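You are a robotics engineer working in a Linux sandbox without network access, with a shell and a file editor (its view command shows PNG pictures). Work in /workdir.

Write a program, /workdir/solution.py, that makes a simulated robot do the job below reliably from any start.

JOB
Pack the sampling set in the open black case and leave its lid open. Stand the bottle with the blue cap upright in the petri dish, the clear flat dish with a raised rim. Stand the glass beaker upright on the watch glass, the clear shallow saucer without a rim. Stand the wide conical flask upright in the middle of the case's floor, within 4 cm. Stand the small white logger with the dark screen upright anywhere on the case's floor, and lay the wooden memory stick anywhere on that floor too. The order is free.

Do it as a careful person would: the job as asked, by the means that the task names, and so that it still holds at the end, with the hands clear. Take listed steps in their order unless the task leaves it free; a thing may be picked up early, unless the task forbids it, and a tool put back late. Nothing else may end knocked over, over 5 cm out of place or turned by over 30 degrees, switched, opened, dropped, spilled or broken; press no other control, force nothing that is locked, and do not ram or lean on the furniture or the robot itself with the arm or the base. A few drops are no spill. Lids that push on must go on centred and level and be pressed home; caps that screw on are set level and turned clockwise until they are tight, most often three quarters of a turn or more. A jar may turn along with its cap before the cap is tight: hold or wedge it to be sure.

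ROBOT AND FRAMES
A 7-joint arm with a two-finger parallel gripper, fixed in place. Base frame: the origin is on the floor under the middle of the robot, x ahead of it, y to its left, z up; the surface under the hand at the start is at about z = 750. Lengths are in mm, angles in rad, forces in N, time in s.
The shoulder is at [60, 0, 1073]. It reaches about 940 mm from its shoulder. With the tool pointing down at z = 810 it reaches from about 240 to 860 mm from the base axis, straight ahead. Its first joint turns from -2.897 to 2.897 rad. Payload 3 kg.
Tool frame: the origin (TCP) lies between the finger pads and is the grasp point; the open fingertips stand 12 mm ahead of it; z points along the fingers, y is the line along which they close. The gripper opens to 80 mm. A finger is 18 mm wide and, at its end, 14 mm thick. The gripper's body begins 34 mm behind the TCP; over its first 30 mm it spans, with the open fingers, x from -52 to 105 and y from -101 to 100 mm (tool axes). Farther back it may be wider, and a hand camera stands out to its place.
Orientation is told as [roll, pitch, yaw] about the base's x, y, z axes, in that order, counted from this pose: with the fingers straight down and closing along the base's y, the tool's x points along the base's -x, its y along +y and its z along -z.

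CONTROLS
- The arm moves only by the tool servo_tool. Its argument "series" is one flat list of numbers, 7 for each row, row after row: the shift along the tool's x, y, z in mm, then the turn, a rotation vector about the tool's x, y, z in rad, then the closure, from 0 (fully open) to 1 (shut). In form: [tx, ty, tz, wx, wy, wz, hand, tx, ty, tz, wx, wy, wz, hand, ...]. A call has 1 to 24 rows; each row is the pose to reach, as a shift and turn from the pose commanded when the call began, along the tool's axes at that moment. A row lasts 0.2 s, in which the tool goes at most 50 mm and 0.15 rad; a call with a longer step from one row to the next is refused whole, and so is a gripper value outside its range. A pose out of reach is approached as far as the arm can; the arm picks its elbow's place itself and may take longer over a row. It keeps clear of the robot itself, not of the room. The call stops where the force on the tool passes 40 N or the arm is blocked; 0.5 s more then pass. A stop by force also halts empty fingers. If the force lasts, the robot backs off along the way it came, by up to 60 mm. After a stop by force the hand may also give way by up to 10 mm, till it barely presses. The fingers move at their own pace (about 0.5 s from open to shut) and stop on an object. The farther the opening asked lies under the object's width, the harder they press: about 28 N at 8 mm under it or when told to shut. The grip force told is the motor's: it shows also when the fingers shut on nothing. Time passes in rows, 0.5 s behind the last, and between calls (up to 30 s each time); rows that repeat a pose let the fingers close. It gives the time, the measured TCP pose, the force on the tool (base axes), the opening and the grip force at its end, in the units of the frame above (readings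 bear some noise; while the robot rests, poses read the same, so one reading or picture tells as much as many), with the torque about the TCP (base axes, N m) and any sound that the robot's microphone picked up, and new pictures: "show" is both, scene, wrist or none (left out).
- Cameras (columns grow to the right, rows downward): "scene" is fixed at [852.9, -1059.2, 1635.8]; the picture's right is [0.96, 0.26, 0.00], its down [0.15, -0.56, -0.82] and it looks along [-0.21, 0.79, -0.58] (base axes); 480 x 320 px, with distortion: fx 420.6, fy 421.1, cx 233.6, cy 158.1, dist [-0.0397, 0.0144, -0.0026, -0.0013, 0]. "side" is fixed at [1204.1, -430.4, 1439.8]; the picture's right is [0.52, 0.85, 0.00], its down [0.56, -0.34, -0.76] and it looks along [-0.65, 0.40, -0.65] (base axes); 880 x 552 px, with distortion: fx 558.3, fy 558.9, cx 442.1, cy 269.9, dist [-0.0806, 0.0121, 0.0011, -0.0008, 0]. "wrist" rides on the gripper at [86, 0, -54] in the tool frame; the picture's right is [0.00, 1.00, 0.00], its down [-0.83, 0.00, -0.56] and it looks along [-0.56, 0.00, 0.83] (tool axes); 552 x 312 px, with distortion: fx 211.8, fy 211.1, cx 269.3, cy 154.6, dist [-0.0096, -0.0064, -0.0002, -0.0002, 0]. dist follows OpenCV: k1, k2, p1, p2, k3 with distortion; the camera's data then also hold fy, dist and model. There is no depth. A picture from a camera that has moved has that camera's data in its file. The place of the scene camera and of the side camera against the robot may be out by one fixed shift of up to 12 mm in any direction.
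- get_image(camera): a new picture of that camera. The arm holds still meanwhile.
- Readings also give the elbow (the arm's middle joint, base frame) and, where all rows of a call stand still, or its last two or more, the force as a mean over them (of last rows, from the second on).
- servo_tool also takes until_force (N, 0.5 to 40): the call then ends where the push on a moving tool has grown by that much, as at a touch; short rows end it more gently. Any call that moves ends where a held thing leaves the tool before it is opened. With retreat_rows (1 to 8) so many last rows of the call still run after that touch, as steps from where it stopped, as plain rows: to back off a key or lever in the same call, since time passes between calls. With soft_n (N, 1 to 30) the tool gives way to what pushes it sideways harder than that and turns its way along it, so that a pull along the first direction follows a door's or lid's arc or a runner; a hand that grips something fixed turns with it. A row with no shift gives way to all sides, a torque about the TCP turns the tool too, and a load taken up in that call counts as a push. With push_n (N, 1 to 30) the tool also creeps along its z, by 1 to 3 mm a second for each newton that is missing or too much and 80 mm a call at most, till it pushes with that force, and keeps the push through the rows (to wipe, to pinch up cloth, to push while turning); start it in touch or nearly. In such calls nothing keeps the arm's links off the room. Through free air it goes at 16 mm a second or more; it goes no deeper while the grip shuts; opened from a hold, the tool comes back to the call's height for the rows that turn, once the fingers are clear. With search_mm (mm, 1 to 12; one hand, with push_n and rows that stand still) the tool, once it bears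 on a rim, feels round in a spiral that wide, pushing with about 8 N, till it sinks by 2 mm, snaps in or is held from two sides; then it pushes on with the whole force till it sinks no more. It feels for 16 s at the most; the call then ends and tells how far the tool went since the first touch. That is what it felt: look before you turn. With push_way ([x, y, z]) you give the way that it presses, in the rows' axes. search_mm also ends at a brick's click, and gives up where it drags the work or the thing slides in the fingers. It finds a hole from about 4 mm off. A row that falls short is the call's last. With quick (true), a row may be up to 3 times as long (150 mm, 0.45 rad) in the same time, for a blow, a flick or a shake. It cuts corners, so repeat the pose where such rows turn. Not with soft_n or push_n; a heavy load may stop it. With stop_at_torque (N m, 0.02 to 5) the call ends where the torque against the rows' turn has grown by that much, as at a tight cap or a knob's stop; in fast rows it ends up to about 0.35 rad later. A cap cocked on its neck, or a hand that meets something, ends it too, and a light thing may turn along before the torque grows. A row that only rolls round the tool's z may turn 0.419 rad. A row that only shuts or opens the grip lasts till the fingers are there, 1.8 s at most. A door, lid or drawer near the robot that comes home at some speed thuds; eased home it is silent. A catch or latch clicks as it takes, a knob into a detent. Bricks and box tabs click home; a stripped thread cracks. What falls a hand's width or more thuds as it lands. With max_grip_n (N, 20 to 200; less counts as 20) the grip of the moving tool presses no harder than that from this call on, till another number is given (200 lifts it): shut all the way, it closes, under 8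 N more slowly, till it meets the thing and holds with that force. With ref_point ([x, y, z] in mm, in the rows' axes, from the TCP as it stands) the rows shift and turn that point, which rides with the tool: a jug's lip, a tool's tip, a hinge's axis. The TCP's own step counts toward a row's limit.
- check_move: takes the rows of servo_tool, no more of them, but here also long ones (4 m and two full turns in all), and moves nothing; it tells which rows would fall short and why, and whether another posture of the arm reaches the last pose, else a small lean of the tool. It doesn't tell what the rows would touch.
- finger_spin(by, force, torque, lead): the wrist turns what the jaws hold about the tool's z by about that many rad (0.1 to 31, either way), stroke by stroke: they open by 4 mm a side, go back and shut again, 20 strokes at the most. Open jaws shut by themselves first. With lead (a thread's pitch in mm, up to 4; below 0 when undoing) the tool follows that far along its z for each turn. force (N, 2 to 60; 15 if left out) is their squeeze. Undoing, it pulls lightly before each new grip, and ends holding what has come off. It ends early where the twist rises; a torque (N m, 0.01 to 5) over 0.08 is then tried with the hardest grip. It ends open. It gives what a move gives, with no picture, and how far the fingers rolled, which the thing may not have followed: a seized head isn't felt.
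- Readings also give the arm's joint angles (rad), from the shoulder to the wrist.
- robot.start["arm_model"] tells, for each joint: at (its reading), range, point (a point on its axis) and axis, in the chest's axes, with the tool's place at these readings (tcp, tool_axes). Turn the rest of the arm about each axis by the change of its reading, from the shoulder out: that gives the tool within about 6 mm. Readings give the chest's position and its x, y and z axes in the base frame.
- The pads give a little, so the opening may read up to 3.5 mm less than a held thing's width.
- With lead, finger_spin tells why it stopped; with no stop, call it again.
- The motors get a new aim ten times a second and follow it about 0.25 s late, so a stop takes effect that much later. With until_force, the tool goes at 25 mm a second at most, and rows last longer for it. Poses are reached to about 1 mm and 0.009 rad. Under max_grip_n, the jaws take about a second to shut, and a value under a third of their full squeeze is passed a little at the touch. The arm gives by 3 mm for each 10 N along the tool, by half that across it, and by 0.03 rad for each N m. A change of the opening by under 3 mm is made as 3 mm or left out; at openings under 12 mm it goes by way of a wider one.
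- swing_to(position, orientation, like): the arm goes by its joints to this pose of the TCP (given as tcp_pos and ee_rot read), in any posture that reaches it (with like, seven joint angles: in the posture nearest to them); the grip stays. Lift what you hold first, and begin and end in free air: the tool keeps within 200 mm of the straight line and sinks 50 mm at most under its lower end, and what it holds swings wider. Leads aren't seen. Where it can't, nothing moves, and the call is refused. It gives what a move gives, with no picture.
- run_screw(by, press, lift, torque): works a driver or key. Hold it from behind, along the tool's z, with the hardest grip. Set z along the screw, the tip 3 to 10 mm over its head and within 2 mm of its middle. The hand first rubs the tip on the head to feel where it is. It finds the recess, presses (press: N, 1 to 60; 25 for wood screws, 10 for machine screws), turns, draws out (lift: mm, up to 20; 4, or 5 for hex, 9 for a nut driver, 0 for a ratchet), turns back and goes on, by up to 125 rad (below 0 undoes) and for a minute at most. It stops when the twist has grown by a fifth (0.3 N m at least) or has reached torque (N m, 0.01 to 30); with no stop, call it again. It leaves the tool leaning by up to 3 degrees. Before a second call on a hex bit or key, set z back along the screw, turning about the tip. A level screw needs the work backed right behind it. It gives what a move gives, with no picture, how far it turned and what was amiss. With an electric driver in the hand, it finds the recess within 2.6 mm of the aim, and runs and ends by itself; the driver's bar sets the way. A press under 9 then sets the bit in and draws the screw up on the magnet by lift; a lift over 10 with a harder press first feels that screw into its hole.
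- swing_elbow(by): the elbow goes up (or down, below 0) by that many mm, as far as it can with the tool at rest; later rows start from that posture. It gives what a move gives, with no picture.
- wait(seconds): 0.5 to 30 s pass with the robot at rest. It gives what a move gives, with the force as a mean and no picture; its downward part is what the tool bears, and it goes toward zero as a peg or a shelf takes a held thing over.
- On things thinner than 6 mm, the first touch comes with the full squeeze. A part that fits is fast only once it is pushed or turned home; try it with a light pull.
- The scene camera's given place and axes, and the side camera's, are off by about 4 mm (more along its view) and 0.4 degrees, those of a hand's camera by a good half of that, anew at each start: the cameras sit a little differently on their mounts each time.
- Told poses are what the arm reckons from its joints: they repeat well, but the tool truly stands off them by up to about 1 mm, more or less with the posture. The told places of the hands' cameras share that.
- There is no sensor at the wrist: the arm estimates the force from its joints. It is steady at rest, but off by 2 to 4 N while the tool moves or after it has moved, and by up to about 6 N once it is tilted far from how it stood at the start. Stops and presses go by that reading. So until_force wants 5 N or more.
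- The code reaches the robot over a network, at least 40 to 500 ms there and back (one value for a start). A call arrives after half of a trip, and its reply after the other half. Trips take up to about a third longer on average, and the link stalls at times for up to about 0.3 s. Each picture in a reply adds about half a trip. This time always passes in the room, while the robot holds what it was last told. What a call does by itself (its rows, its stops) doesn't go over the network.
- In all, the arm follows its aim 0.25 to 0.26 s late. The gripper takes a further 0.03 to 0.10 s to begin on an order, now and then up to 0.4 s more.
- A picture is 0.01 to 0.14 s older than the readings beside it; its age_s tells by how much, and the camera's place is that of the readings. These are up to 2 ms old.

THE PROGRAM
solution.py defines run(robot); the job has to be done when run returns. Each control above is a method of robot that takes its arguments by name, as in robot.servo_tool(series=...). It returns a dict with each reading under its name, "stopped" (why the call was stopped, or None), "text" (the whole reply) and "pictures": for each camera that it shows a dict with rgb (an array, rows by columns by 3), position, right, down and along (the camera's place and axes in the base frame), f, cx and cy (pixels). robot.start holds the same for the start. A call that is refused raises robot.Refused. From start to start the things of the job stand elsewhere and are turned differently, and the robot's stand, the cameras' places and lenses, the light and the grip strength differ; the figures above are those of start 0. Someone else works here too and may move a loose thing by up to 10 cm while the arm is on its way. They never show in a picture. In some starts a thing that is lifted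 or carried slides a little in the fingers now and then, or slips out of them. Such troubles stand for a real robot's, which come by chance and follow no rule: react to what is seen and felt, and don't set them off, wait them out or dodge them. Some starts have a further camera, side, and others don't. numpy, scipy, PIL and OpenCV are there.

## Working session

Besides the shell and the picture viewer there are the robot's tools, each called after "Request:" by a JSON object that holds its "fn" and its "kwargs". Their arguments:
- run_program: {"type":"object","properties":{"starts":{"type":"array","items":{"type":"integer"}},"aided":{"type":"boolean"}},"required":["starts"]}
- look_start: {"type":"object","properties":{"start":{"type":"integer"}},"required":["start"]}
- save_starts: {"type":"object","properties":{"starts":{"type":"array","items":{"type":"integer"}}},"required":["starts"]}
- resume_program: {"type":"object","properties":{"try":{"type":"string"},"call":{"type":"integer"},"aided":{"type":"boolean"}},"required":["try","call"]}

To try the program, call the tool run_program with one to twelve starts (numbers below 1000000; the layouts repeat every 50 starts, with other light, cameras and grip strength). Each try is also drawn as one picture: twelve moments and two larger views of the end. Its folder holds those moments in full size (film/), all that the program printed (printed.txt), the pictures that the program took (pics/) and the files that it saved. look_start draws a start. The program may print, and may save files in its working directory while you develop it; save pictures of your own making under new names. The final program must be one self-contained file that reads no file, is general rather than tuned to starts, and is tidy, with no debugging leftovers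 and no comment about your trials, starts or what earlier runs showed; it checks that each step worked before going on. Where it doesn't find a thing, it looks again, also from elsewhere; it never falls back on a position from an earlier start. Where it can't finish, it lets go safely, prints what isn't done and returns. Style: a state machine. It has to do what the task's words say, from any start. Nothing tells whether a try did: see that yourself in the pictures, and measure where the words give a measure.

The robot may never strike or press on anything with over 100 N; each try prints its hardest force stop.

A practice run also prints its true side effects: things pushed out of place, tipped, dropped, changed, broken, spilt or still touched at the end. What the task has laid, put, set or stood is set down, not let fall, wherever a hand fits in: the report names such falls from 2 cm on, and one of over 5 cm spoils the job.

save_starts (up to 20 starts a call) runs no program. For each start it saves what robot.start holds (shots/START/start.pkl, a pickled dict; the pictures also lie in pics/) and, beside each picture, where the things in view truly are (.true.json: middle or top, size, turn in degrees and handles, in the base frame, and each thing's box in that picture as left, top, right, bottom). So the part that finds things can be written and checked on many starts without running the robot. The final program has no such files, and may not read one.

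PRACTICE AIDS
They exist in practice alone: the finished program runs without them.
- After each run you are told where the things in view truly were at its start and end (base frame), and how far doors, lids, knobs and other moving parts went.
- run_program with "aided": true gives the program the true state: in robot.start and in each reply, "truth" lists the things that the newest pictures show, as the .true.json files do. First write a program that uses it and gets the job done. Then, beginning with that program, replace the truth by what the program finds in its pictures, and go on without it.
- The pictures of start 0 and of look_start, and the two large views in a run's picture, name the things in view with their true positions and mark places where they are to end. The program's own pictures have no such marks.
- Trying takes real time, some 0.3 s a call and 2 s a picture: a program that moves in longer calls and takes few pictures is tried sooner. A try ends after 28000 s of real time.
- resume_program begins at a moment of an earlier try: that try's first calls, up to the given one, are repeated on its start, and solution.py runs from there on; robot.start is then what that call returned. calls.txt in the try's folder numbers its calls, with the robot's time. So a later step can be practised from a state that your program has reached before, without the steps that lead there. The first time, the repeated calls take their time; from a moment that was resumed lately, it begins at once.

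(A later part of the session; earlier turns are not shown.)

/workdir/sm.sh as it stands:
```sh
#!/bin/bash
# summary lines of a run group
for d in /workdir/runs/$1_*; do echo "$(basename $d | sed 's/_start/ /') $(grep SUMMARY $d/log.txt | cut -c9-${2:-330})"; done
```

Request:
{"fn": "run_program", "kwargs": {"starts": [305,349,208,210,223,224,227,230,231,232,233,234], "aided": true}}

```text
start 305: the program ran to its end; ended at 468 s after 246 calls; force stops 0; side effects: none; picture: runs/015_start305/film.png
truly, at the start (base frame, mm): wooden memory stick middle [399.0, 678.0, 851.0], turned 13.0 degrees; tool case top [673.0, 137.0, 754.0], turned 99.0 degrees; room logger middle [627.0, 643.0, 884.0], turned 180.0 degrees; water bottle middle [358.0, 135.0, 818.0], turned -25.0 degrees; petri dish middle [620.0, 38.0, 761.0], turned -171.0 degrees; lab beaker middle [366.0, 281.0, 797.0], turned 2.0 degrees; watch glass middle [592.0, 216.0, 759.0], turned -171.0 degrees; conical flask middle [384.0, -230.0, 822.0], turned 86.0 degrees; tool case lid middle [536.0, 116.0, 933.0], turned to 100.0 degrees (shut 0.0, open 100.0); cap middle [358.0, 135.0, 879.0], turned -25.0 degrees; 10 mm spanner middle [525.0, 62.0, 753.0], turned -76.0 degrees
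truly, at the end (base frame, mm): wooden memory stick middle [495.0, 667.0, 856.0], turned 120.0 degrees; tool case top [673.0, 137.0, 754.0], turned 99.0 degrees; room logger middle [731.0, 66.0, 792.0], turned -97.0 degrees; water bottle middle [621.0, 38.0, 826.0], turned -76.0 degrees; petri dish middle [620.0, 38.0, 761.0], turned -171.0 degrees; lab beaker middle [592.0, 218.0, 811.0], turned -109.0 degrees; watch glass middle [592.0, 216.0, 759.0], turned -171.0 degrees; conical flask middle [662.0, 138.0, 826.0], turned 96.0 degrees; logger key middle [731.0, 66.0, 831.0], slid to -0.0 (shut 0.0, open 2.0); black box lid middle [761.0, 211.0, 797.0], turned -86.0 degrees; small black box middle [743.0, 209.0, 796.0], turned -84.0 degrees; cap middle [621.0, 38.0, 886.0], turned -76.0 degrees; tool case lid middle [536.0, 116.0, 933.0], turned to 100.0 degrees (shut 0.0, open 100.0); vial cap middle [850.0, 154.0, 782.0], turned 0.0 degrees; vial cap middle [850.0, 197.0, 782.0], turned 0.0 degrees; vial cap middle [893.0, 154.0, 782.0], turned 0.0 degrees
truly, parts that move: tool case lid turns from 0 (shut) to 100 (open) degrees: 100 at the start, 100 to 100 on the way, 100 at the end; space key slides from 0 (shut) to 3 (open) mm: -0 at the start, -0 to -0 on the way, -0 at the end; second alt key slides from 0 (shut) to 3 (open) mm: -0 at the start, -0 to -0 on the way, -0 at the end; sys key slides from 0 (shut) to 3 (open) mm: -0 at the start, -0 to -0 on the way, -0 at the end; menu key slides from 0 (shut) to 3 (open) mm: -0 at the start, -0 to -0 on the way, -0 at the end; letter m key slides from 0 (shut) to 3 (open) mm: -0 at the start, -0 to -0 on the way, -0 at the end; logger key slides from 0 (shut) to 2 (open) mm: -0 at the start, -0 to -0 on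 the way, -0 at the end; monitor screen turns from 0 (shut) to 14 (open) degrees: -0 at the start, -1.2 to -0 on the way, -1.2 at the end
Not done: wooden memory stick

start 349: the program ran to its end; ended at 297 s after 165 calls; force stops 0; side effects: none; picture: runs/015_start349/film.png
truly, at the start (base frame, mm): wooden memory stick middle [796.0, 304.0, 851.0], turned -32.0 degrees; tool case top [541.0, -324.0, 754.0], turned 50.0 degrees; room logger middle [933.0, 100.0, 884.0], turned -17.0 degrees; water bottle middle [433.0, -50.0, 818.0], turned 53.0 degrees; petri dish middle [431.0, -350.0, 761.0], turned 140.0 degrees; lab beaker middle [551.0, -8.0, 797.0], turned 115.0 degrees; watch glass middle [546.0, -212.0, 759.0], turned 140.0 degrees; conical flask middle [207.0, -250.0, 822.0], turned 34.0 degrees; cap middle [433.0, -50.0, 879.0], turned 53.0 degrees; tool case lid middle [435.0, -236.0, 933.0], turned to 100.0 degrees (shut 0.0, open 100.0); space key middle [587.0, 155.0, 771.0], slid to -0.0 (shut 0.0, open 3.0); second alt key middle [638.0, 106.0, 771.0], slid to -0.0 (shut 0.0, open 3.0); sys key middle [655.0, 90.0, 771.0], slid to -0.0 (shut 0.0, open 3.0); letter n key middle [612.0, 157.0, 771.0], slid to -0.0 (shut 0.0, open 3.0); alt key middle [535.0, 204.0, 771.0], slid to -0.0 (shut 0.0, open 3.0); letter m key middle [625.0, 144.0, 771.0], slid to -0.0 (shut 0.0, open 3.0)
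truly, at the end (base frame, mm): wooden memory stick middle [550.0, -415.0, 759.0], turned -70.0 degrees; tool case top [541.0, -324.0, 754.0], turned 50.0 degrees; room logger middle [630.0, -295.0, 792.0], turned 111.0 degrees; water bottle middle [433.0, -352.0, 826.0], turned -32.0 degrees; petri dish middle [431.0, -350.0, 761.0], turned 140.0 degrees; lab beaker middle [544.0, -211.0, 811.0], turned -25.0 degrees; watch glass middle [546.0, -212.0, 759.0], turned 140.0 degrees; conical flask middle [548.0, -328.0, 826.0], turned 55.0 degrees; logger key middle [630.0, -295.0, 831.0], slid to -0.0 (shut 0.0, open 2.0); cap middle [433.0, -352.0, 886.0], turned -32.0 degrees; tool case lid middle [435.0, -236.0, 933.0], turned to 100.0 degrees (shut 0.0, open 100.0); vial cap middle [745.0, -386.0, 782.0], turned -45.0 degrees; black box lid middle [744.0, -235.0, 817.0], turned -146.0 degrees; tool case middle [541.0, -324.0, 770.0], turned 50.0 degrees; small black box middle [733.0, -222.0, 815.0], turned -146.0 degrees; vial cap middle [776.0, -355.0, 782.0], turned -45.0 degrees
truly, parts that move: tool case lid turns from 0 (shut) to 100 (open) degrees: 100 at the start, 100 to 100 on the way, 100 at the end; space key slides from 0 (shut) to 3 (open) mm: -0 at the start, -0 to -0 on the way, -0 at the end; second alt key slides from 0 (shut) to 3 (open) mm: -0 at the start, -0 to -0 on the way, -0 at the end; sys key slides from 0 (shut) to 3 (open) mm: -0 at the start, -0 to -0 on the way, -0 at the end; letter n key slides from 0 (shut) to 3 (open) mm: -0 at the start, -0 to -0 on the way, -0 at the end; alt key slides from 0 (shut) to 3 (open) mm: -0 at the start, -0 to -0 on the way, -0 at the end; letter m key slides from 0 (shut) to 3 (open) mm: -0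 at the start, -0 to -0 on the way, -0 at the end; menu key slides from 0 (shut) to 3 (open) mm: -0 at the start, -0 to -0 on the way, -0 at the end
All five things are packed.

start 208: the program ran to its end; ended at 434 s after 237 calls; force stops 0; side effects: water bottle tipped; water bottle was dropped, not set down; picture: runs/015_start208/film.png
truly, at the start (base frame, mm): wooden memory stick middle [374.0, 680.0, 851.0], turned -8.0 degrees; tool case top [600.0, 170.0, 754.0], turned -90.0 degrees; room logger middle [647.0, 623.0, 884.0], turned -17.0 degrees; water bottle middle [399.0, 56.0, 818.0], turned -84.0 degrees; petri dish middle [668.0, 260.0, 761.0], turned 0.0 degrees; lab beaker middle [318.0, 245.0, 797.0], turned -25.0 degrees; watch glass middle [668.0, 80.0, 759.0], turned 0.0 degrees; conical flask middle [354.0, -112.0, 822.0], turned -85.0 degrees; cap middle [399.0, 56.0, 879.0], turned -84.0 degrees; tool case lid middle [738.0, 170.0, 933.0], turned to 100.0 degrees (shut 0.0, open 100.0)
truly, at the end (base frame, mm): wooden memory stick middle [551.0, 89.0, 759.0], turned 75.0 degrees; tool case top [600.0, 170.0, 754.0], turned -90.0 degrees; room logger middle [536.0, 249.0, 792.0], turned 105.0 degrees; water bottle middle [58.0, 332.0, 35.0], turned -166.0 degrees; petri dish middle [668.0, 260.0, 761.0], turned 0.0 degrees; lab beaker middle [669.0, 79.0, 811.0], turned 150.0 degrees; watch glass middle [668.0, 80.0, 759.0], turned 0.0 degrees; conical flask middle [601.0, 169.0, 826.0], turned -55.0 degrees; lot tag middle [520.0, 712.0, 856.0], turned -12.0 degrees; white memory stick middle [425.0, 668.0, 850.0], turned 20.0 degrees; monitor middle [540.0, 775.0, 946.0], turned 0.0 degrees; monitor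 screen middle [536.0, 787.0, 1110.0], turned to -0.1 degrees (shut 0.0, open 14.0); tag string middle [535.0, 800.0, 860.0]; desktop computer middle [527.0, 728.0, 798.0], turned 1.0 degrees; function twelve key middle [498.0, 534.0, 771.0], slid to -0.0 (shut 0.0, open 3.0); function eleven key middle [479.0, 533.0, 771.0], slid to -0.0 (shut 0.0, open 3.0)
truly, parts that move: tool case lid turns from 0 (shut) to 100 (open) degrees: 100 at the start, 100 to 100 on the way, 100 at the end; second alt key slides from 0 (shut) to 3 (open) mm: -0 at the start, -0 to -0 on the way, -0 at the end; space key slides from 0 (shut) to 3 (open) mm: -0 at the start, -0 to -0 on the way, -0 at the end; sys key slides from 0 (shut) to 3 (open) mm: -0 at the start, -0 to -0 on the way, -0 at the end; menu key slides from 0 (shut) to 3 (open) mm: -0 at the start, -0 to -0 on the way, -0 at the end; logger key slides from 0 (shut) to 2 (open) mm: -0 at the start, -0 to -0 on the way, -0 at the end; monitor screen turns from 0 (shut) to 14 (open) degrees: -0 at the start, -0.1 to -0 on the way, -0.1 at the end; prt key slides from 0 (shut) to 3 (open) mm: -0 at the start, -0 to -0 on the way, -0 at the end
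Not done: bottle

start 210: the program ran to its end; ended at 195 s after 126 calls; force stops 0; side effects: none; picture: runs/015_start210/film.png
truly, at the start (base frame, mm): wooden memory stick middle [765.0, 200.0, 851.0], turned -123.0 degrees; tool case top [580.0, -268.0, 754.0], turned -135.0 degrees; room logger middle [815.0, 97.0, 884.0], turned -55.0 degrees; water bottle middle [419.0, -160.0, 818.0], turned 129.0 degrees; petri dish middle [691.0, -253.0, 761.0], turned -45.0 degrees; lab beaker middle [508.0, -66.0, 797.0], turned -8.0 degrees; watch glass middle [564.0, -380.0, 759.0], turned -45.0 degrees; conical flask middle [305.0, -500.0, 822.0], turned -66.0 degrees; cap middle [419.0, -160.0, 879.0], turned 129.0 degrees; chromatograph standby key middle [272.0, 284.0, 1163.0], slid to -0.0 (shut 0.0, open 2.0); chromatograph cool key middle [254.0, 302.0, 1163.0], slid to -0.0 (shut 0.0, open 2.0); alt key middle [535.0, 133.0, 771.0], slid to -0.0 (shut 0.0, open 3.0); fn key middle [518.0, 150.0, 771.0], slid to -0.0 (shut 0.0, open 3.0); space key middle [587.0, 84.0, 771.0], slid to -0.0 (shut 0.0, open 3.0); letter c key middle [571.0, 126.0, 771.0], slid to -0.0 (shut 0.0, open 3.0); letter x key middle [557.0, 139.0, 771.0], slid to -0.0 (shut 0.0, open 3.0)
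truly, at the end (base frame, mm): wooden memory stick middle [604.0, -178.0, 759.0], turned -120.0 degrees; tool case top [580.0, -268.0, 754.0], turned -135.0 degrees; room logger middle [490.0, -292.0, 792.0], turned -105.0 degrees; water bottle middle [691.0, -252.0, 826.0], turned -36.0 degrees; petri dish middle [691.0, -253.0, 761.0], turned -45.0 degrees; lab beaker middle [565.0, -382.0, 811.0], turned 133.0 degrees; watch glass middle [564.0, -380.0, 759.0], turned -45.0 degrees; conical flask middle [581.0, -270.0, 826.0], turned -21.0 degrees; logger key middle [490.0, -292.0, 831.0], slid to -0.0 (shut 0.0, open 2.0); cap middle [691.0, -252.0, 886.0], turned -36.0 degrees; tool case lid middle [677.0, -366.0, 933.0], turned to 100.0 degrees (shut 0.0, open 100.0); tool case middle [580.0, -268.0, 770.0], turned -135.0 degrees; small black box middle [721.0, -342.0, 792.0], turned -135.0 degrees; black box lid middle [730.0, -351.0, 793.0], turned -135.0 degrees; second ctrl key middle [690.0, -14.0, 771.0], slid to -0.0 (shut 0.0, open 3.0); left key middle [710.0, -34.0, 771.0], slid to -0.0 (shut 0.0, open 3.0)
truly, parts that move: chromatograph standby key slides from 0 (shut) to 2 (open) mm: -0 at the start, -0 to -0 on the way, -0 at the end; chromatograph cool key slides from 0 (shut) to 2 (open) mm: -0 at the start, -0 to -0 on the way, -0 at the end; alt key slides from 0 (shut) to 3 (open) mm: -0 at the start, -0 to -0 on the way, -0 at the end; fn key slides from 0 (shut) to 3 (open) mm: -0 at the start, -0 to -0 on the way, -0 at the end; space key slides from 0 (shut) to 3 (open) mm: -0 at the start, -0 to -0 on the way, -0 at the end; letter c key slides from 0 (shut) to 3 (open) mm: -0 at the start, -0 to -0 on the way, -0 at the end; letter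 x key slides from 0 (shut) to 3 (open) mm: -0 at the start, -0 to -0 on the way, -0 at the end; second alt key slides from 0 (shut) to 3 (open) mm: -0 at the start, -0 to -0 on the way, -0 at the end
All five things are packed.

start 223: the program ran to its end; ended at 222 s after 126 calls; force stops 0; side effects: none; picture: runs/015_start223/film.png
truly, at the start (base frame, mm): wooden memory stick middle [346.0, 650.0, 851.0], turned 137.0 degrees; tool case top [550.0, 220.0, 754.0], turned -90.0 degrees; room logger middle [613.0, 722.0, 884.0], turned -12.0 degrees; water bottle middle [299.0, 219.0, 818.0], turned 58.0 degrees; petri dish middle [618.0, 310.0, 761.0], turned 0.0 degrees; lab beaker middle [257.0, 324.0, 797.0], turned -13.0 degrees; watch glass middle [618.0, 130.0, 759.0], turned 0.0 degrees; conical flask middle [401.0, -44.0, 822.0], turned -89.0 degrees; cap middle [299.0, 219.0, 879.0], turned 58.0 degrees; tool case lid middle [688.0, 220.0, 933.0], turned to 100.0 degrees (shut 0.0, open 100.0); sys key middle [400.0, 476.0, 771.0], slid to -0.0 (shut 0.0, open 3.0); second alt key middle [376.0, 476.0, 771.0], slid to -0.0 (shut 0.0, open 3.0); menu key middle [424.0, 477.0, 771.0], slid to -0.0 (shut 0.0, open 3.0); second ctrl key middle [448.0, 478.0, 771.0], slid to -0.0 (shut 0.0, open 3.0); left key middle [476.0, 478.0, 771.0], slid to -0.0 (shut 0.0, open 3.0); tool case middle [550.0, 220.0, 770.0], turned -90.0 degrees
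truly, at the end (base frame, mm): wooden memory stick middle [504.0, 299.0, 759.0], turned 105.0 degrees; tool case top [550.0, 220.0, 754.0], turned -90.0 degrees; room logger middle [519.0, 123.0, 792.0], turned 0.0 degrees; water bottle middle [616.0, 309.0, 826.0], turned -152.0 degrees; petri dish middle [618.0, 310.0, 761.0], turned 0.0 degrees; lab beaker middle [620.0, 129.0, 811.0], turned -164.0 degrees; watch glass middle [618.0, 130.0, 759.0], turned 0.0 degrees; conical flask middle [543.0, 217.0, 826.0], turned -59.0 degrees; cap middle [616.0, 309.0, 886.0], turned -152.0 degrees; logger key middle [519.0, 123.0, 831.0], slid to -0.0 (shut 0.0, open 2.0); tool case lid middle [688.0, 220.0, 933.0], turned to 100.0 degrees (shut 0.0, open 100.0); tool case middle [550.0, 220.0, 770.0], turned -90.0 degrees; 10 mm spanner middle [690.0, 274.0, 842.0], turned 92.0 degrees; small black box middle [702.0, 268.0, 792.0], turned -90.0 degrees; second ctrl key middle [448.0, 478.0, 771.0], slid to -0.0 (shut 0.0, open 3.0); left key middle [476.0, 478.0, 771.0], slid to -0.0 (shut 0.0, open 3.0)
truly, parts that move: tool case lid turns from 0 (shut) to 100 (open) degrees: 100 at the start, 100 to 100 on the way, 100 at the end; sys key slides from 0 (shut) to 3 (open) mm: -0 at the start, -0 to -0 on the way, -0 at the end; second alt key slides from 0 (shut) to 3 (open) mm: -0 at the start, -0 to -0 on the way, -0 at the end; menu key slides from 0 (shut) to 3 (open) mm: -0 at the start, -0 to -0 on the way, -0 at the end; second ctrl key slides from 0 (shut) to 3 (open) mm: -0 at the start, -0 to -0 on the way, -0 at the end; left key slides from 0 (shut) to 3 (open) mm: -0 at the start, -0 to -0 on the way, -0 at the end; space key slides from 0 (shut) to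 3 (open) mm: -0 at the start, -0 to -0 on the way, -0 at the end; alt key slides from 0 (shut) to 3 (open) mm: -0 at the start, -0 to -0 on the way, -0 at the end
All five things are packed.

start 224: the program ran to its end; ended at 281 s after 144 calls; force stops 0; side effects: none; picture: runs/015_start224/film.png
truly, at the start (base frame, mm): wooden memory stick middle [695.0, -385.0, 851.0], turned -164.0 degrees; tool case top [270.0, -550.0, 754.0], turned -180.0 degrees; room logger middle [739.0, -605.0, 884.0], turned -82.0 degrees; water bottle middle [185.0, -266.0, 818.0], turned -3.0 degrees; petri dish middle [360.0, -618.0, 761.0], turned -90.0 degrees; lab beaker middle [214.0, -367.0, 797.0], turned -97.0 degrees; watch glass middle [180.0, -618.0, 759.0], turned -90.0 degrees; conical flask middle [60.0, -550.0, 822.0], turned 72.0 degrees; cap middle [185.0, -266.0, 879.0], turned -3.0 degrees; tool case lid middle [270.0, -688.0, 933.0], turned to 100.0 degrees (shut 0.0, open 100.0)
truly, at the end (base frame, mm): wooden memory stick middle [349.0, -502.0, 759.0], turned -165.0 degrees; tool case top [270.0, -550.0, 754.0], turned -180.0 degrees; room logger middle [189.0, -486.0, 792.0], turned 166.0 degrees; water bottle middle [357.0, -617.0, 826.0], turned -160.0 degrees; petri dish middle [360.0, -618.0, 761.0], turned -90.0 degrees; lab beaker middle [178.0, -619.0, 811.0], turned 63.0 degrees; watch glass middle [180.0, -618.0, 759.0], turned -90.0 degrees; conical flask middle [269.0, -550.0, 826.0], turned 117.0 degrees; logger key middle [189.0, -486.0, 831.0], slid to -0.0 (shut 0.0, open 2.0); cap middle [357.0, -617.0, 886.0], turned -160.0 degrees; tool case lid middle [270.0, -688.0, 933.0], turned to 100.0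 degrees (shut 0.0, open 100.0); tool case middle [270.0, -550.0, 770.0], turned -180.0 degrees; 10 mm spanner middle [324.0, -691.0, 842.0], turned 2.0 degrees; small black box middle [318.0, -702.0, 792.0], turned -180.0 degrees; black box lid middle [318.0, -714.0, 793.0], turned -180.0 degrees; second ctrl key middle [527.0, -448.0, 771.0], slid to -0.0 (shut 0.0, open 3.0)
truly, parts that move: tool case lid turns from 0 (shut) to 100 (open) degrees: 100 at the start, 100 to 100 on the way, 100 at the end; second alt key slides from 0 (shut) to 3 (open) mm: -0 at the start, -0 to -0 on the way, -0 at the end; space key slides from 0 (shut) to 3 (open) mm: -0 at the start, -0 to -0 on the way, -0 at the end; sys key slides from 0 (shut) to 3 (open) mm: -0 at the start, -0 to -0 on the way, -0 at the end; menu key slides from 0 (shut) to 3 (open) mm: -0 at the start, -0 to -0 on the way, -0 at the end; second ctrl key slides from 0 (shut) to 3 (open) mm: -0 at the start, -0 to -0 on the way, -0 at the end; letter m key slides from 0 (shut) to 3 (open) mm: -0 at the start, -0 to -0 on the way, -0 at the end; pad zero key slides from 0 (shut) to 3 (open) mm: -0 at the start, -0 to -0 on the way, -0 at the end
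All five things are packed.

start 227: the program ran to its end; ended at 274 s after 141 calls; force stops 0; side effects: none; picture: runs/015_start227/film.png
truly, at the start (base frame, mm): wooden memory stick middle [800.0, 182.0, 851.0], turned 37.0 degrees; tool case top [555.0, -347.0, 754.0], turned 140.0 degrees; room logger middle [972.0, -18.0, 884.0], turned -83.0 degrees; water bottle middle [338.0, -170.0, 818.0], turned -110.0 degrees; petri dish middle [581.0, -457.0, 761.0], turned -130.0 degrees; lab beaker middle [465.0, -118.0, 797.0], turned 73.0 degrees; watch glass middle [442.0, -342.0, 759.0], turned -130.0 degrees; conical flask middle [198.0, -460.0, 822.0], turned 17.0 degrees; cap middle [338.0, -170.0, 879.0], turned -110.0 degrees; tool case lid middle [467.0, -454.0, 933.0], turned to 100.0 degrees (shut 0.0, open 100.0); 10 mm spanner middle [492.0, -504.0, 753.0], turned -30.0 degrees; tool case middle [555.0, -347.0, 770.0], turned 140.0 degrees
truly, at the end (base frame, mm): wooden memory stick middle [648.0, -362.0, 759.0], turned -9.0 degrees; tool case top [555.0, -347.0, 754.0], turned 140.0 degrees; room logger middle [524.0, -260.0, 792.0], turned 35.0 degrees; water bottle middle [581.0, -455.0, 826.0], turned -15.0 degrees; petri dish middle [581.0, -457.0, 761.0], turned -130.0 degrees; lab beaker middle [442.0, -342.0, 811.0], turned -100.0 degrees; watch glass middle [442.0, -342.0, 759.0], turned -130.0 degrees; conical flask middle [558.0, -341.0, 826.0], turned 20.0 degrees; cap middle [581.0, -455.0, 886.0], turned -15.0 degrees; logger key middle [524.0, -260.0, 831.0], slid to -0.0 (shut 0.0, open 2.0); tool case lid middle [467.0, -454.0, 933.0], turned to 100.0 degrees (shut 0.0, open 100.0); tool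 case middle [555.0, -347.0, 770.0], turned 140.0 degrees; small black box middle [791.0, -408.0, 792.0], turned -137.0 degrees; black box lid middle [795.0, -413.0, 781.0], turned -137.0 degrees; vial cap middle [811.0, -462.0, 782.0], turned -46.0 degrees; pad zero key middle [799.0, -120.0, 771.0], slid to -0.0 (shut 0.0, open 3.0)
truly, parts that move: tool case lid turns from 0 (shut) to 100 (open) degrees: 100 at the start, 100 to 100 on the way, 100 at the end; space key slides from 0 (shut) to 3 (open) mm: -0 at the start, -0 to -0 on the way, -0 at the end; second alt key slides from 0 (shut) to 3 (open) mm: -0 at the start, -0 to -0 on the way, -0 at the end; sys key slides from 0 (shut) to 3 (open) mm: -0 at the start, -0 to -0 on the way, -0 at the end; alt key slides from 0 (shut) to 3 (open) mm: -0 at the start, -0 to -0 on the way, -0 at the end; menu key slides from 0 (shut) to 3 (open) mm: -0 at the start, -0 to -0 on the way, -0 at the end; fn key slides from 0 (shut) to 3 (open) mm: -0 at the start, -0 to -0 on the way, -0 at the end; second ctrl key slides from 0 (shut) to 3 (open) mm: -0 at the start, -0 to -0 on the way, -0 at the end
All five things are packed.

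start 230: the program ran to its end; ended at 434 s after 246 calls; force stops 0; side effects: logger tipped; logger was dropped, not set down; room logger was let fall 12 cm into its place; picture: runs/015_start230/film.png
truly, at the start (base frame, mm): wooden memory stick middle [468.0, 671.0, 851.0], turned 10.0 degrees; tool case top [609.0, 191.0, 754.0], turned -90.0 degrees; room logger middle [686.0, 667.0, 884.0], turned 12.0 degrees; water bottle middle [385.0, 153.0, 818.0], turned 148.0 degrees; petri dish middle [677.0, 281.0, 761.0], turned 0.0 degrees; lab beaker middle [371.0, 283.0, 797.0], turned -121.0 degrees; watch glass middle [677.0, 101.0, 759.0], turned 0.0 degrees; conical flask middle [682.0, -33.0, 822.0], turned 39.0 degrees; cap middle [385.0, 153.0, 879.0], turned 148.0 degrees; tool case lid middle [747.0, 192.0, 933.0], turned to 100.0 degrees (shut 0.0, open 100.0); tool case middle [609.0, 191.0, 770.0], turned -90.0 degrees
truly, at the end (base frame, mm): wooden memory stick middle [561.0, 270.0, 759.0], turned -59.0 degrees; tool case top [609.0, 191.0, 754.0], turned -90.0 degrees; room logger middle [674.0, 520.0, 790.0], turned -65.0 degrees; water bottle middle [676.0, 280.0, 826.0], turned -32.0 degrees; petri dish middle [677.0, 281.0, 761.0], turned 0.0 degrees; lab beaker middle [676.0, 100.0, 811.0], turned 0.0 degrees; watch glass middle [678.0, 101.0, 759.0], turned 0.0 degrees; conical flask middle [604.0, 187.0, 826.0], turned 40.0 degrees; white memory stick middle [475.0, 718.0, 850.0], turned 20.0 degrees; lot tag middle [571.0, 762.0, 856.0], turned -12.0 degrees; monitor middle [590.0, 825.0, 946.0], turned 0.0 degrees; monitor screen middle [586.0, 837.0, 1110.0], turned to -0.1 degrees (shut 0.0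, open 14.0); desktop computer middle [577.0, 778.0, 798.0], turned 1.0 degrees; tag string middle [585.0, 850.0, 860.0]; function twelve key middle [548.0, 584.0, 771.0], slid to -0.0 (shut 0.0, open 3.0); function eleven key middle [529.0, 583.0, 771.0], slid to -0.0 (shut 0.0, open 3.0)
truly, parts that move: tool case lid turns from 0 (shut) to 100 (open) degrees: 100 at the start, 100 to 100 on the way, 100 at the end; space key slides from 0 (shut) to 3 (open) mm: -0 at the start, -0 to -0 on the way, -0 at the end; second alt key slides from 0 (shut) to 3 (open) mm: -0 at the start, -0 to -0 on the way, -0 at the end; sys key slides from 0 (shut) to 3 (open) mm: -0 at the start, -0 to -0 on the way, -0 at the end; menu key slides from 0 (shut) to 3 (open) mm: -0 at the start, -0 to -0 on the way, -0 at the end; alt key slides from 0 (shut) to 3 (open) mm: -0 at the start, -0 to -0 on the way, -0 at the end; logger key slides from 0 (shut) to 2 (open) mm: -0 at the start, -0 to -0 on the way, -0 at the end; prt key slides from 0 (shut) to 3 (open) mm: -0 at the start, -0 to -0 on the way, -0 at the end
Not done: logger

start 231: the program ran to its end; ended at 193 s after 128 calls; force stops 0; side effects: none; picture: runs/015_start231/film.png
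truly, at the start (base frame, mm): wooden memory stick middle [404.0, 652.0, 851.0], turned 147.0 degrees; tool case top [550.0, 220.0, 754.0], turned -90.0 degrees; room logger middle [505.0, 653.0, 884.0], turned 142.0 degrees; water bottle middle [352.0, 133.0, 818.0], turned -29.0 degrees; petri dish middle [618.0, 310.0, 761.0], turned 0.0 degrees; lab beaker middle [318.0, 260.0, 797.0], turned -14.0 degrees; watch glass middle [618.0, 130.0, 759.0], turned 0.0 degrees; conical flask middle [522.0, -15.0, 822.0], turned -79.0 degrees; cap middle [352.0, 133.0, 879.0], turned -29.0 degrees; tool case lid middle [688.0, 220.0, 933.0], turned to 100.0 degrees (shut 0.0, open 100.0); tool case middle [550.0, 220.0, 770.0], turned -90.0 degrees; 10 mm spanner middle [690.0, 274.0, 842.0], turned 92.0 degrees; small black box middle [702.0, 268.0, 792.0], turned -90.0 degrees; black box lid middle [714.0, 268.0, 793.0], turned -90.0 degrees; vial cap middle [800.0, 204.0, 782.0], turned 0.0 degrees
truly, at the end (base frame, mm): wooden memory stick middle [502.0, 299.0, 759.0], turned 120.0 degrees; tool case top [550.0, 220.0, 754.0], turned -90.0 degrees; room logger middle [503.0, 156.0, 792.0], turned 135.0 degrees; water bottle middle [618.0, 308.0, 826.0], turned 151.0 degrees; petri dish middle [618.0, 310.0, 761.0], turned 0.0 degrees; lab beaker middle [619.0, 130.0, 811.0], turned -165.0 degrees; watch glass middle [618.0, 130.0, 759.0], turned 0.0 degrees; conical flask middle [552.0, 219.0, 826.0], turned -19.0 degrees; logger key middle [503.0, 156.0, 831.0], slid to -0.0 (shut 0.0, open 2.0); cap middle [618.0, 308.0, 886.0], turned 151.0 degrees; tool case lid middle [688.0, 220.0, 933.0], turned to 100.0 degrees (shut 0.0, open 100.0); tool case middle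 [550.0, 220.0, 770.0], turned -90.0 degrees; 10 mm spanner middle [690.0, 274.0, 842.0], turned 92.0 degrees; small black box middle [702.0, 268.0, 792.0], turned -90.0 degrees; second ctrl key middle [448.0, 478.0, 771.0], slid to -0.0 (shut 0.0, open 3.0); left key middle [476.0, 478.0, 771.0], slid to -0.0 (shut 0.0, open 3.0)
truly, parts that move: tool case lid turns from 0 (shut) to 100 (open) degrees: 100 at the start, 100 to 100 on the way, 100 at the end; space key slides from 0 (shut) to 3 (open) mm: -0 at the start, -0 to -0 on the way, -0 at the end; second alt key slides from 0 (shut) to 3 (open) mm: -0 at the start, -0 to -0 on the way, -0 at the end; sys key slides from 0 (shut) to 3 (open) mm: -0 at the start, -0 to -0 on the way, -0 at the end; menu key slides from 0 (shut) to 3 (open) mm: -0 at the start, -0 to -0 on the way, -0 at the end; letter m key slides from 0 (shut) to 3 (open) mm: -0 at the start, -0 to -0 on the way, -0 at the end; pad zero key slides from 0 (shut) to 3 (open) mm: -0 at the start, -0 to -0 on the way, -0 at the end; pad dot key slides from 0 (shut) to 3 (open) mm: -0 at the start, -0 to -0 on the way, -0 at the end
All five things are packed.

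start 232: the program ran to its end; ended at 357 s after 224 calls; force stops 0; side effects: flask tipped; flask was dropped, not set down; picture: runs/015_start232/film.png
truly, at the start (base frame, mm): wooden memory stick middle [660.0, -405.0, 851.0], turned 153.0 degrees; tool case top [220.0, -550.0, 754.0], turned -180.0 degrees; room logger middle [651.0, -529.0, 884.0], turned 61.0 degrees; water bottle middle [148.0, -255.0, 818.0], turned 10.0 degrees; petri dish middle [310.0, -618.0, 761.0], turned -90.0 degrees; lab beaker middle [147.0, -360.0, 797.0], turned -81.0 degrees; watch glass middle [130.0, -618.0, 759.0], turned -90.0 degrees; conical flask middle [21.0, -349.0, 822.0], turned -10.0 degrees; tool case lid middle [220.0, -688.0, 933.0], turned to 100.0 degrees (shut 0.0, open 100.0); cap middle [148.0, -255.0, 879.0], turned 10.0 degrees; tool case middle [220.0, -550.0, 770.0], turned -180.0 degrees; small black box middle [268.0, -702.0, 792.0], turned -180.0 degrees; black box lid middle [268.0, -714.0, 793.0], turned -180.0 degrees; left key middle [478.0, -476.0, 771.0], slid to -0.0 (shut 0.0, open 3.0); second ctrl key middle [478.0, -448.0, 771.0], slid to -0.0 (shut 0.0, open 3.0); down key middle [479.0, -495.0, 771.0], slid to -0.0 (shut 0.0, open 3.0)
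truly, at the end (base frame, mm): wooden memory stick middle [299.0, -502.0, 759.0], turned -165.0 degrees; tool case top [220.0, -550.0, 754.0], turned -180.0 degrees; room logger middle [156.0, -502.0, 792.0], turned 45.0 degrees; water bottle middle [308.0, -616.0, 826.0], turned 177.0 degrees; petri dish middle [310.0, -618.0, 761.0], turned -90.0 degrees; lab beaker middle [129.0, -619.0, 811.0], turned 65.0 degrees; watch glass middle [130.0, -618.0, 759.0], turned -90.0 degrees; conical flask middle [362.0, -353.0, 780.0], turned 150.0 degrees; lot tag middle [762.0, -470.0, 856.0], turned -102.0 degrees; white memory stick middle [718.0, -375.0, 850.0], turned -70.0 degrees; monitor middle [825.0, -490.0, 946.0], turned -90.0 degrees; monitor screen middle [837.0, -486.0, 1110.0], turned to -0.1 degrees (shut 0.0, open 14.0); tag string middle [850.0, -485.0, 860.0]; desktop computer middle [778.0, -477.0, 798.0], turned -89.0 degrees; function twelve key middle [584.0, -448.0, 771.0], slid to -0.0 (shut 0.0, open 3.0); prt key middle [584.0, -473.0, 771.0], slid to -0.0 (shut 0.0, open 3.0)
truly, parts that move: tool case lid turns from 0 (shut) to 100 (open) degrees: 100 at the start, 100 to 100 on the way, 100 at the end; left key slides from 0 (shut) to 3 (open) mm: -0 at the start, -0 to -0 on the way, -0 at the end; second ctrl key slides from 0 (shut) to 3 (open) mm: -0 at the start, -0 to -0 on the way, -0 at the end; down key slides from 0 (shut) to 3 (open) mm: -0 at the start, -0 to -0 on the way, -0 at the end; second alt key slides from 0 (shut) to 3 (open) mm: -0 at the start, -0 to -0 on the way, -0 at the end; space key slides from 0 (shut) to 3 (open) mm: -0 at the start, -0 to -0 on the way, -0 at the end; sys key slides from 0 (shut) to 3 (open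) mm: -0 at the start, -0 to -0 on the way, -0 at the end; menu key slides from 0 (shut) to 3 (open) mm: -0 at the start, -0 to -0 on the way, -0 at the end
Not done: flask

start 233: the program ran to its end; ended at 221 s after 128 calls; force stops 0; side effects: none; picture: runs/015_start233/film.png
truly, at the start (base frame, mm): wooden memory stick middle [829.0, 98.0, 851.0], turned -10.0 degrees; tool case top [584.0, -361.0, 754.0], turned 26.0 degrees; room logger middle [935.0, 13.0, 884.0], turned 21.0 degrees; water bottle middle [285.0, -217.0, 818.0], turned 7.0 degrees; petri dish middle [473.0, -339.0, 761.0], turned 116.0 degrees; lab beaker middle [395.0, -162.0, 797.0], turned -8.0 degrees; watch glass middle [635.0, -260.0, 759.0], turned 116.0 degrees; conical flask middle [332.0, -533.0, 822.0], turned -155.0 degrees; cap middle [285.0, -217.0, 879.0], turned 7.0 degrees; tool case lid middle [524.0, -236.0, 933.0], turned to 100.0 degrees (shut 0.0, open 100.0); 10 mm spanner middle [468.0, -240.0, 753.0], turned -145.0 degrees; tool case middle [584.0, -361.0, 770.0], turned 26.0 degrees
truly, at the end (base frame, mm): wooden memory stick middle [534.0, -438.0, 759.0], turned -149.0 degrees; tool case top [584.0, -361.0, 754.0], turned 26.0 degrees; room logger middle [678.0, -370.0, 792.0], turned 41.0 degrees; water bottle middle [473.0, -340.0, 826.0], turned 64.0 degrees; petri dish middle [473.0, -339.0, 761.0], turned 116.0 degrees; lab beaker middle [637.0, -258.0, 811.0], turned -125.0 degrees; watch glass middle [635.0, -260.0, 759.0], turned 116.0 degrees; conical flask middle [585.0, -361.0, 826.0], turned 156.0 degrees; logger key middle [678.0, -370.0, 831.0], slid to -0.0 (shut 0.0, open 2.0); cap middle [473.0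, -340.0, 886.0], turned 64.0 degrees; tool case lid middle [524.0, -236.0, 933.0], turned to 100.0 degrees (shut 0.0, open 100.0); tool case middle [584.0, -361.0, 770.0], turned 26.0 degrees; small black box middle [802.0, -354.0, 815.0], turned -130.0 degrees; vial cap middle [780.0, -492.0, 782.0], turned -45.0 degrees; black box lid middle [811.0, -363.0, 816.0], turned -130.0 degrees; sample vial middle [780.0, -492.0, 768.0], turned -45.0 degrees
truly, parts that move: tool case lid turns from 0 (shut) to 100 (open) degrees: 100 at the start, 100 to 100 on the way, 100 at the end; space key slides from 0 (shut) to 3 (open) mm: -0 at the start, -0 to -0 on the way, -0 at the end; second alt key slides from 0 (shut) to 3 (open) mm: -0 at the start, -0 to -0 on the way, -0 at the end; alt key slides from 0 (shut) to 3 (open) mm: -0 at the start, -0 to -0 on the way, -0 at the end; sys key slides from 0 (shut) to 3 (open) mm: -0 at the start, -0 to -0 on the way, -0 at the end; letter n key slides from 0 (shut) to 3 (open) mm: -0 at the start, -0 to -0 on the way, -0 at the end; logger key slides from 0 (shut) to 2 (open) mm: -0 at the start, -0 to -0 on the way, -0 at the end; right key slides from 0 (shut) to 3 (open) mm: -0 at the start, -0 to -0 on the way, -0 at the end
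All five things are packed.

start 234: the program ran to its end; ended at 346 s after 234 calls; force stops 0; side effects: beaker tipped; beaker was dropped, not set down; picture: runs/015_start234/film.png
truly, at the start (base frame, mm): wooden memory stick middle [672.0, 206.0, 851.0], turned -34.0 degrees; tool case top [509.0, -268.0, 754.0], turned -135.0 degrees; room logger middle [851.0, -12.0, 884.0], turned -46.0 degrees; water bottle middle [273.0, -213.0, 818.0], turned -159.0 degrees; petri dish middle [621.0, -253.0, 761.0], turned -45.0 degrees; lab beaker middle [399.0, -122.0, 797.0], turned -135.0 degrees; watch glass middle [494.0, -380.0, 759.0], turned -45.0 degrees; conical flask middle [287.0, -390.0, 822.0], turned 73.0 degrees; cap middle [273.0, -213.0, 879.0], turned -159.0 degrees; tool case lid middle [607.0, -366.0, 933.0], turned to 100.0 degrees (shut 0.0, open 100.0)
truly, at the end (base frame, mm): wooden memory stick middle [521.0, -190.0, 759.0], turned -90.0 degrees; tool case top [509.0, -268.0, 754.0], turned -135.0 degrees; room logger middle [430.0, -280.0, 792.0], turned -75.0 degrees; water bottle middle [621.0, -252.0, 826.0], turned 6.0 degrees; petri dish middle [621.0, -253.0, 761.0], turned -45.0 degrees; lab beaker middle [128.0, 265.0, 33.0], turned -153.0 degrees; watch glass middle [494.0, -380.0, 759.0], turned -45.0 degrees; conical flask middle [509.0, -269.0, 826.0], turned 106.0 degrees; lot tag middle [836.0, 171.0, 856.0], turned -57.0 degrees; white memory stick middle [737.0, 208.0, 850.0], turned -25.0 degrees; monitor middle [894.0, 202.0, 946.0], turned -45.0 degrees; monitor screen middle [900.0, 213.0, 1110.0], turned to -0.1 degrees (shut 0.0, open 14.0); tag string middle [909.0, 223.0, 860.0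]; desktop computer middle [852.0, 177.0, 798.0], turned -44.0 degrees; function twelve key middle [694.0, 61.0, 771.0], slid to -0.0 (shut 0.0, open 3.0); function eleven key middle [680.0, 74.0, 771.0], slid to -0.0 (shut 0.0, open 3.0)
truly, parts that move: tool case lid turns from 0 (shut) to 100 (open) degrees: 100 at the start, 100 to 100 on the way, 100 at the end; space key slides from 0 (shut) to 3 (open) mm: -0 at the start, -0 to -0 on the way, -0 at the end; second alt key slides from 0 (shut) to 3 (open) mm: -0 at the start, -0 to -0 on the way, -0 at the end; sys key slides from 0 (shut) to 3 (open) mm: -0 at the start, -0 to -0 on the way, -0 at the end; menu key slides from 0 (shut) to 3 (open) mm: -0 at the start, -0 to -0 on the way, -0 at the end; alt key slides from 0 (shut) to 3 (open) mm: -0 at the start, -0 to -0 on the way, -0 at the end; pad zero key slides from 0 (shut) to 3 (open) mm: -0 at the start, -0 to -0 on the way, -0 at the end; right key slides from 0 (shut) to 3 (open) mm: -0 at the start, -0 to -0 on the way, -0 at the end
Not done: beaker
```

```bash
cd /workdir && ls && wc -l src/*.py && ./sm.sh 015 500
```

```text
build.py
dbg.py
drift.py
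drw.py
ed.py
lib.py
mont.py
pics
runs
shots
sm.sh
solution.py
src
start0
t1.py
t10.py
t11.py
t12.py
t13.py
t14.py
t15.py
t16.py
t17.py
t18.py
t19.py
t2.py
t20.py
t21.py
t22.py
t23.py
t24.py
t25.py
t26.py
t27.py
t28.py
t29.py
t3.py
t30.py
t31.py
t32.py
t4.py
t5.py
t6.py
t7.py
t8.py
t9.py
tab.py
util.py
v
ws_scene,side,wrist.pkl
ws_scene,wrist.pkl
x
   198 src/a_arm.py
   130 src/b_shapes.py
   320 src/c_view.py
    68 src/d_find.py
   118 src/d_looks.py
    85 src/d_more.py
   103 src/e_things.py
   179 src/f_plan.py
   190 src/g_world.py
   145 src/g_zroom.py
    78 src/h_robot.py
   177 src/i_scout.py
   284 src/j_job.py
  2075 total
015 208 woo log bea1 bot614!BAD(z-10,t90) fla1 854s calls238 stop@carry bottle:the held thing left the tool; the commanded pose is now the ; moved 10 mm spanner 4 t91 @carry bottle; recover bottle; moved water bottle 866 t90 @recover bottle; relocate bottle; moved water bottle 21 t90 @relocate bottle; search bottle; start_over bottle; search bottle
015 210 woo log bea2 bot1 fla2 363s calls127 
015 223 woo log bea2 bot2 fla8 395s calls127 
015 224 woo log bea2 bot3 fla1 481s calls145 stop@carry bottle:the held thing left the tool; the commanded pose is now the ; recover bottle; relocate bottle
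015 227 woo log bea0 bot2 fla7 517s calls142 moved conical flask 69 t0 @approach flask; relocate flask
015 230 woo log!BAD(z776,t90) bea2 bot1 fla6 781s calls247 stop@carry logger:the held thing left the tool; the commanded pose is now the ; recover logger; relocate logger; search logger; start_over logger; search logger
015 231 woo log bea1 bot2 fla2 376s calls129 
015 232 woo log bea1 bot3 fla243!BAD(z713,t99) 693s calls225 stop@carry flask:the held thing left the tool; the commanded pose is now the ; recover flask; moved conical flask 190 t99 @recover flask; relocate flask; moved conical flask 50 t99 @relocate flask; search flask; start_over flask; search flask
015 233 woo log bea3 bot1 fla1 399s calls129 
015 234 woo log bea742!BAD(z-19,t89) bot1 fla1 660s calls235 stop@carry beaker:the held thing left the tool; the commanded pose is now the ; recover beaker; moved lab beaker 121 t95 @recover beaker; relocate beaker; moved lab beaker 814 t89 @relocate beaker; search beaker; moved conical flask 80 t0 @approach flask; relocate flask; start_over beaker; search beaker
015 305 woo!BAD(z846,t90) log bea2 bot1 fla11 908s calls247 noplan wooden; shift stick; release stick; moved wooden memory stick 24 t90 @release stick; relocate stick; relocate stick; relocate stick; relocate stick; shift stick; moved monitor 5 t0 @shift stick; moved tag string 5 tNone @shift stick; release stick; moved wooden memory stick 19 t90 @release stick; moved tag string 10 tNone @release stick; moved monitor 11 t0 @release stick; moved tag string 15 tNone @release stick; relocate stick;
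015 349 woo log bea2 bot3 fla8 556s calls166 noplan wooden; shift stick; release stick; moved wooden memory stick 35 t180 @release stick; relocate stick; moved small black box 16 t79 @set_down logger; moved black box lid 16 t84 @set_down logger
```

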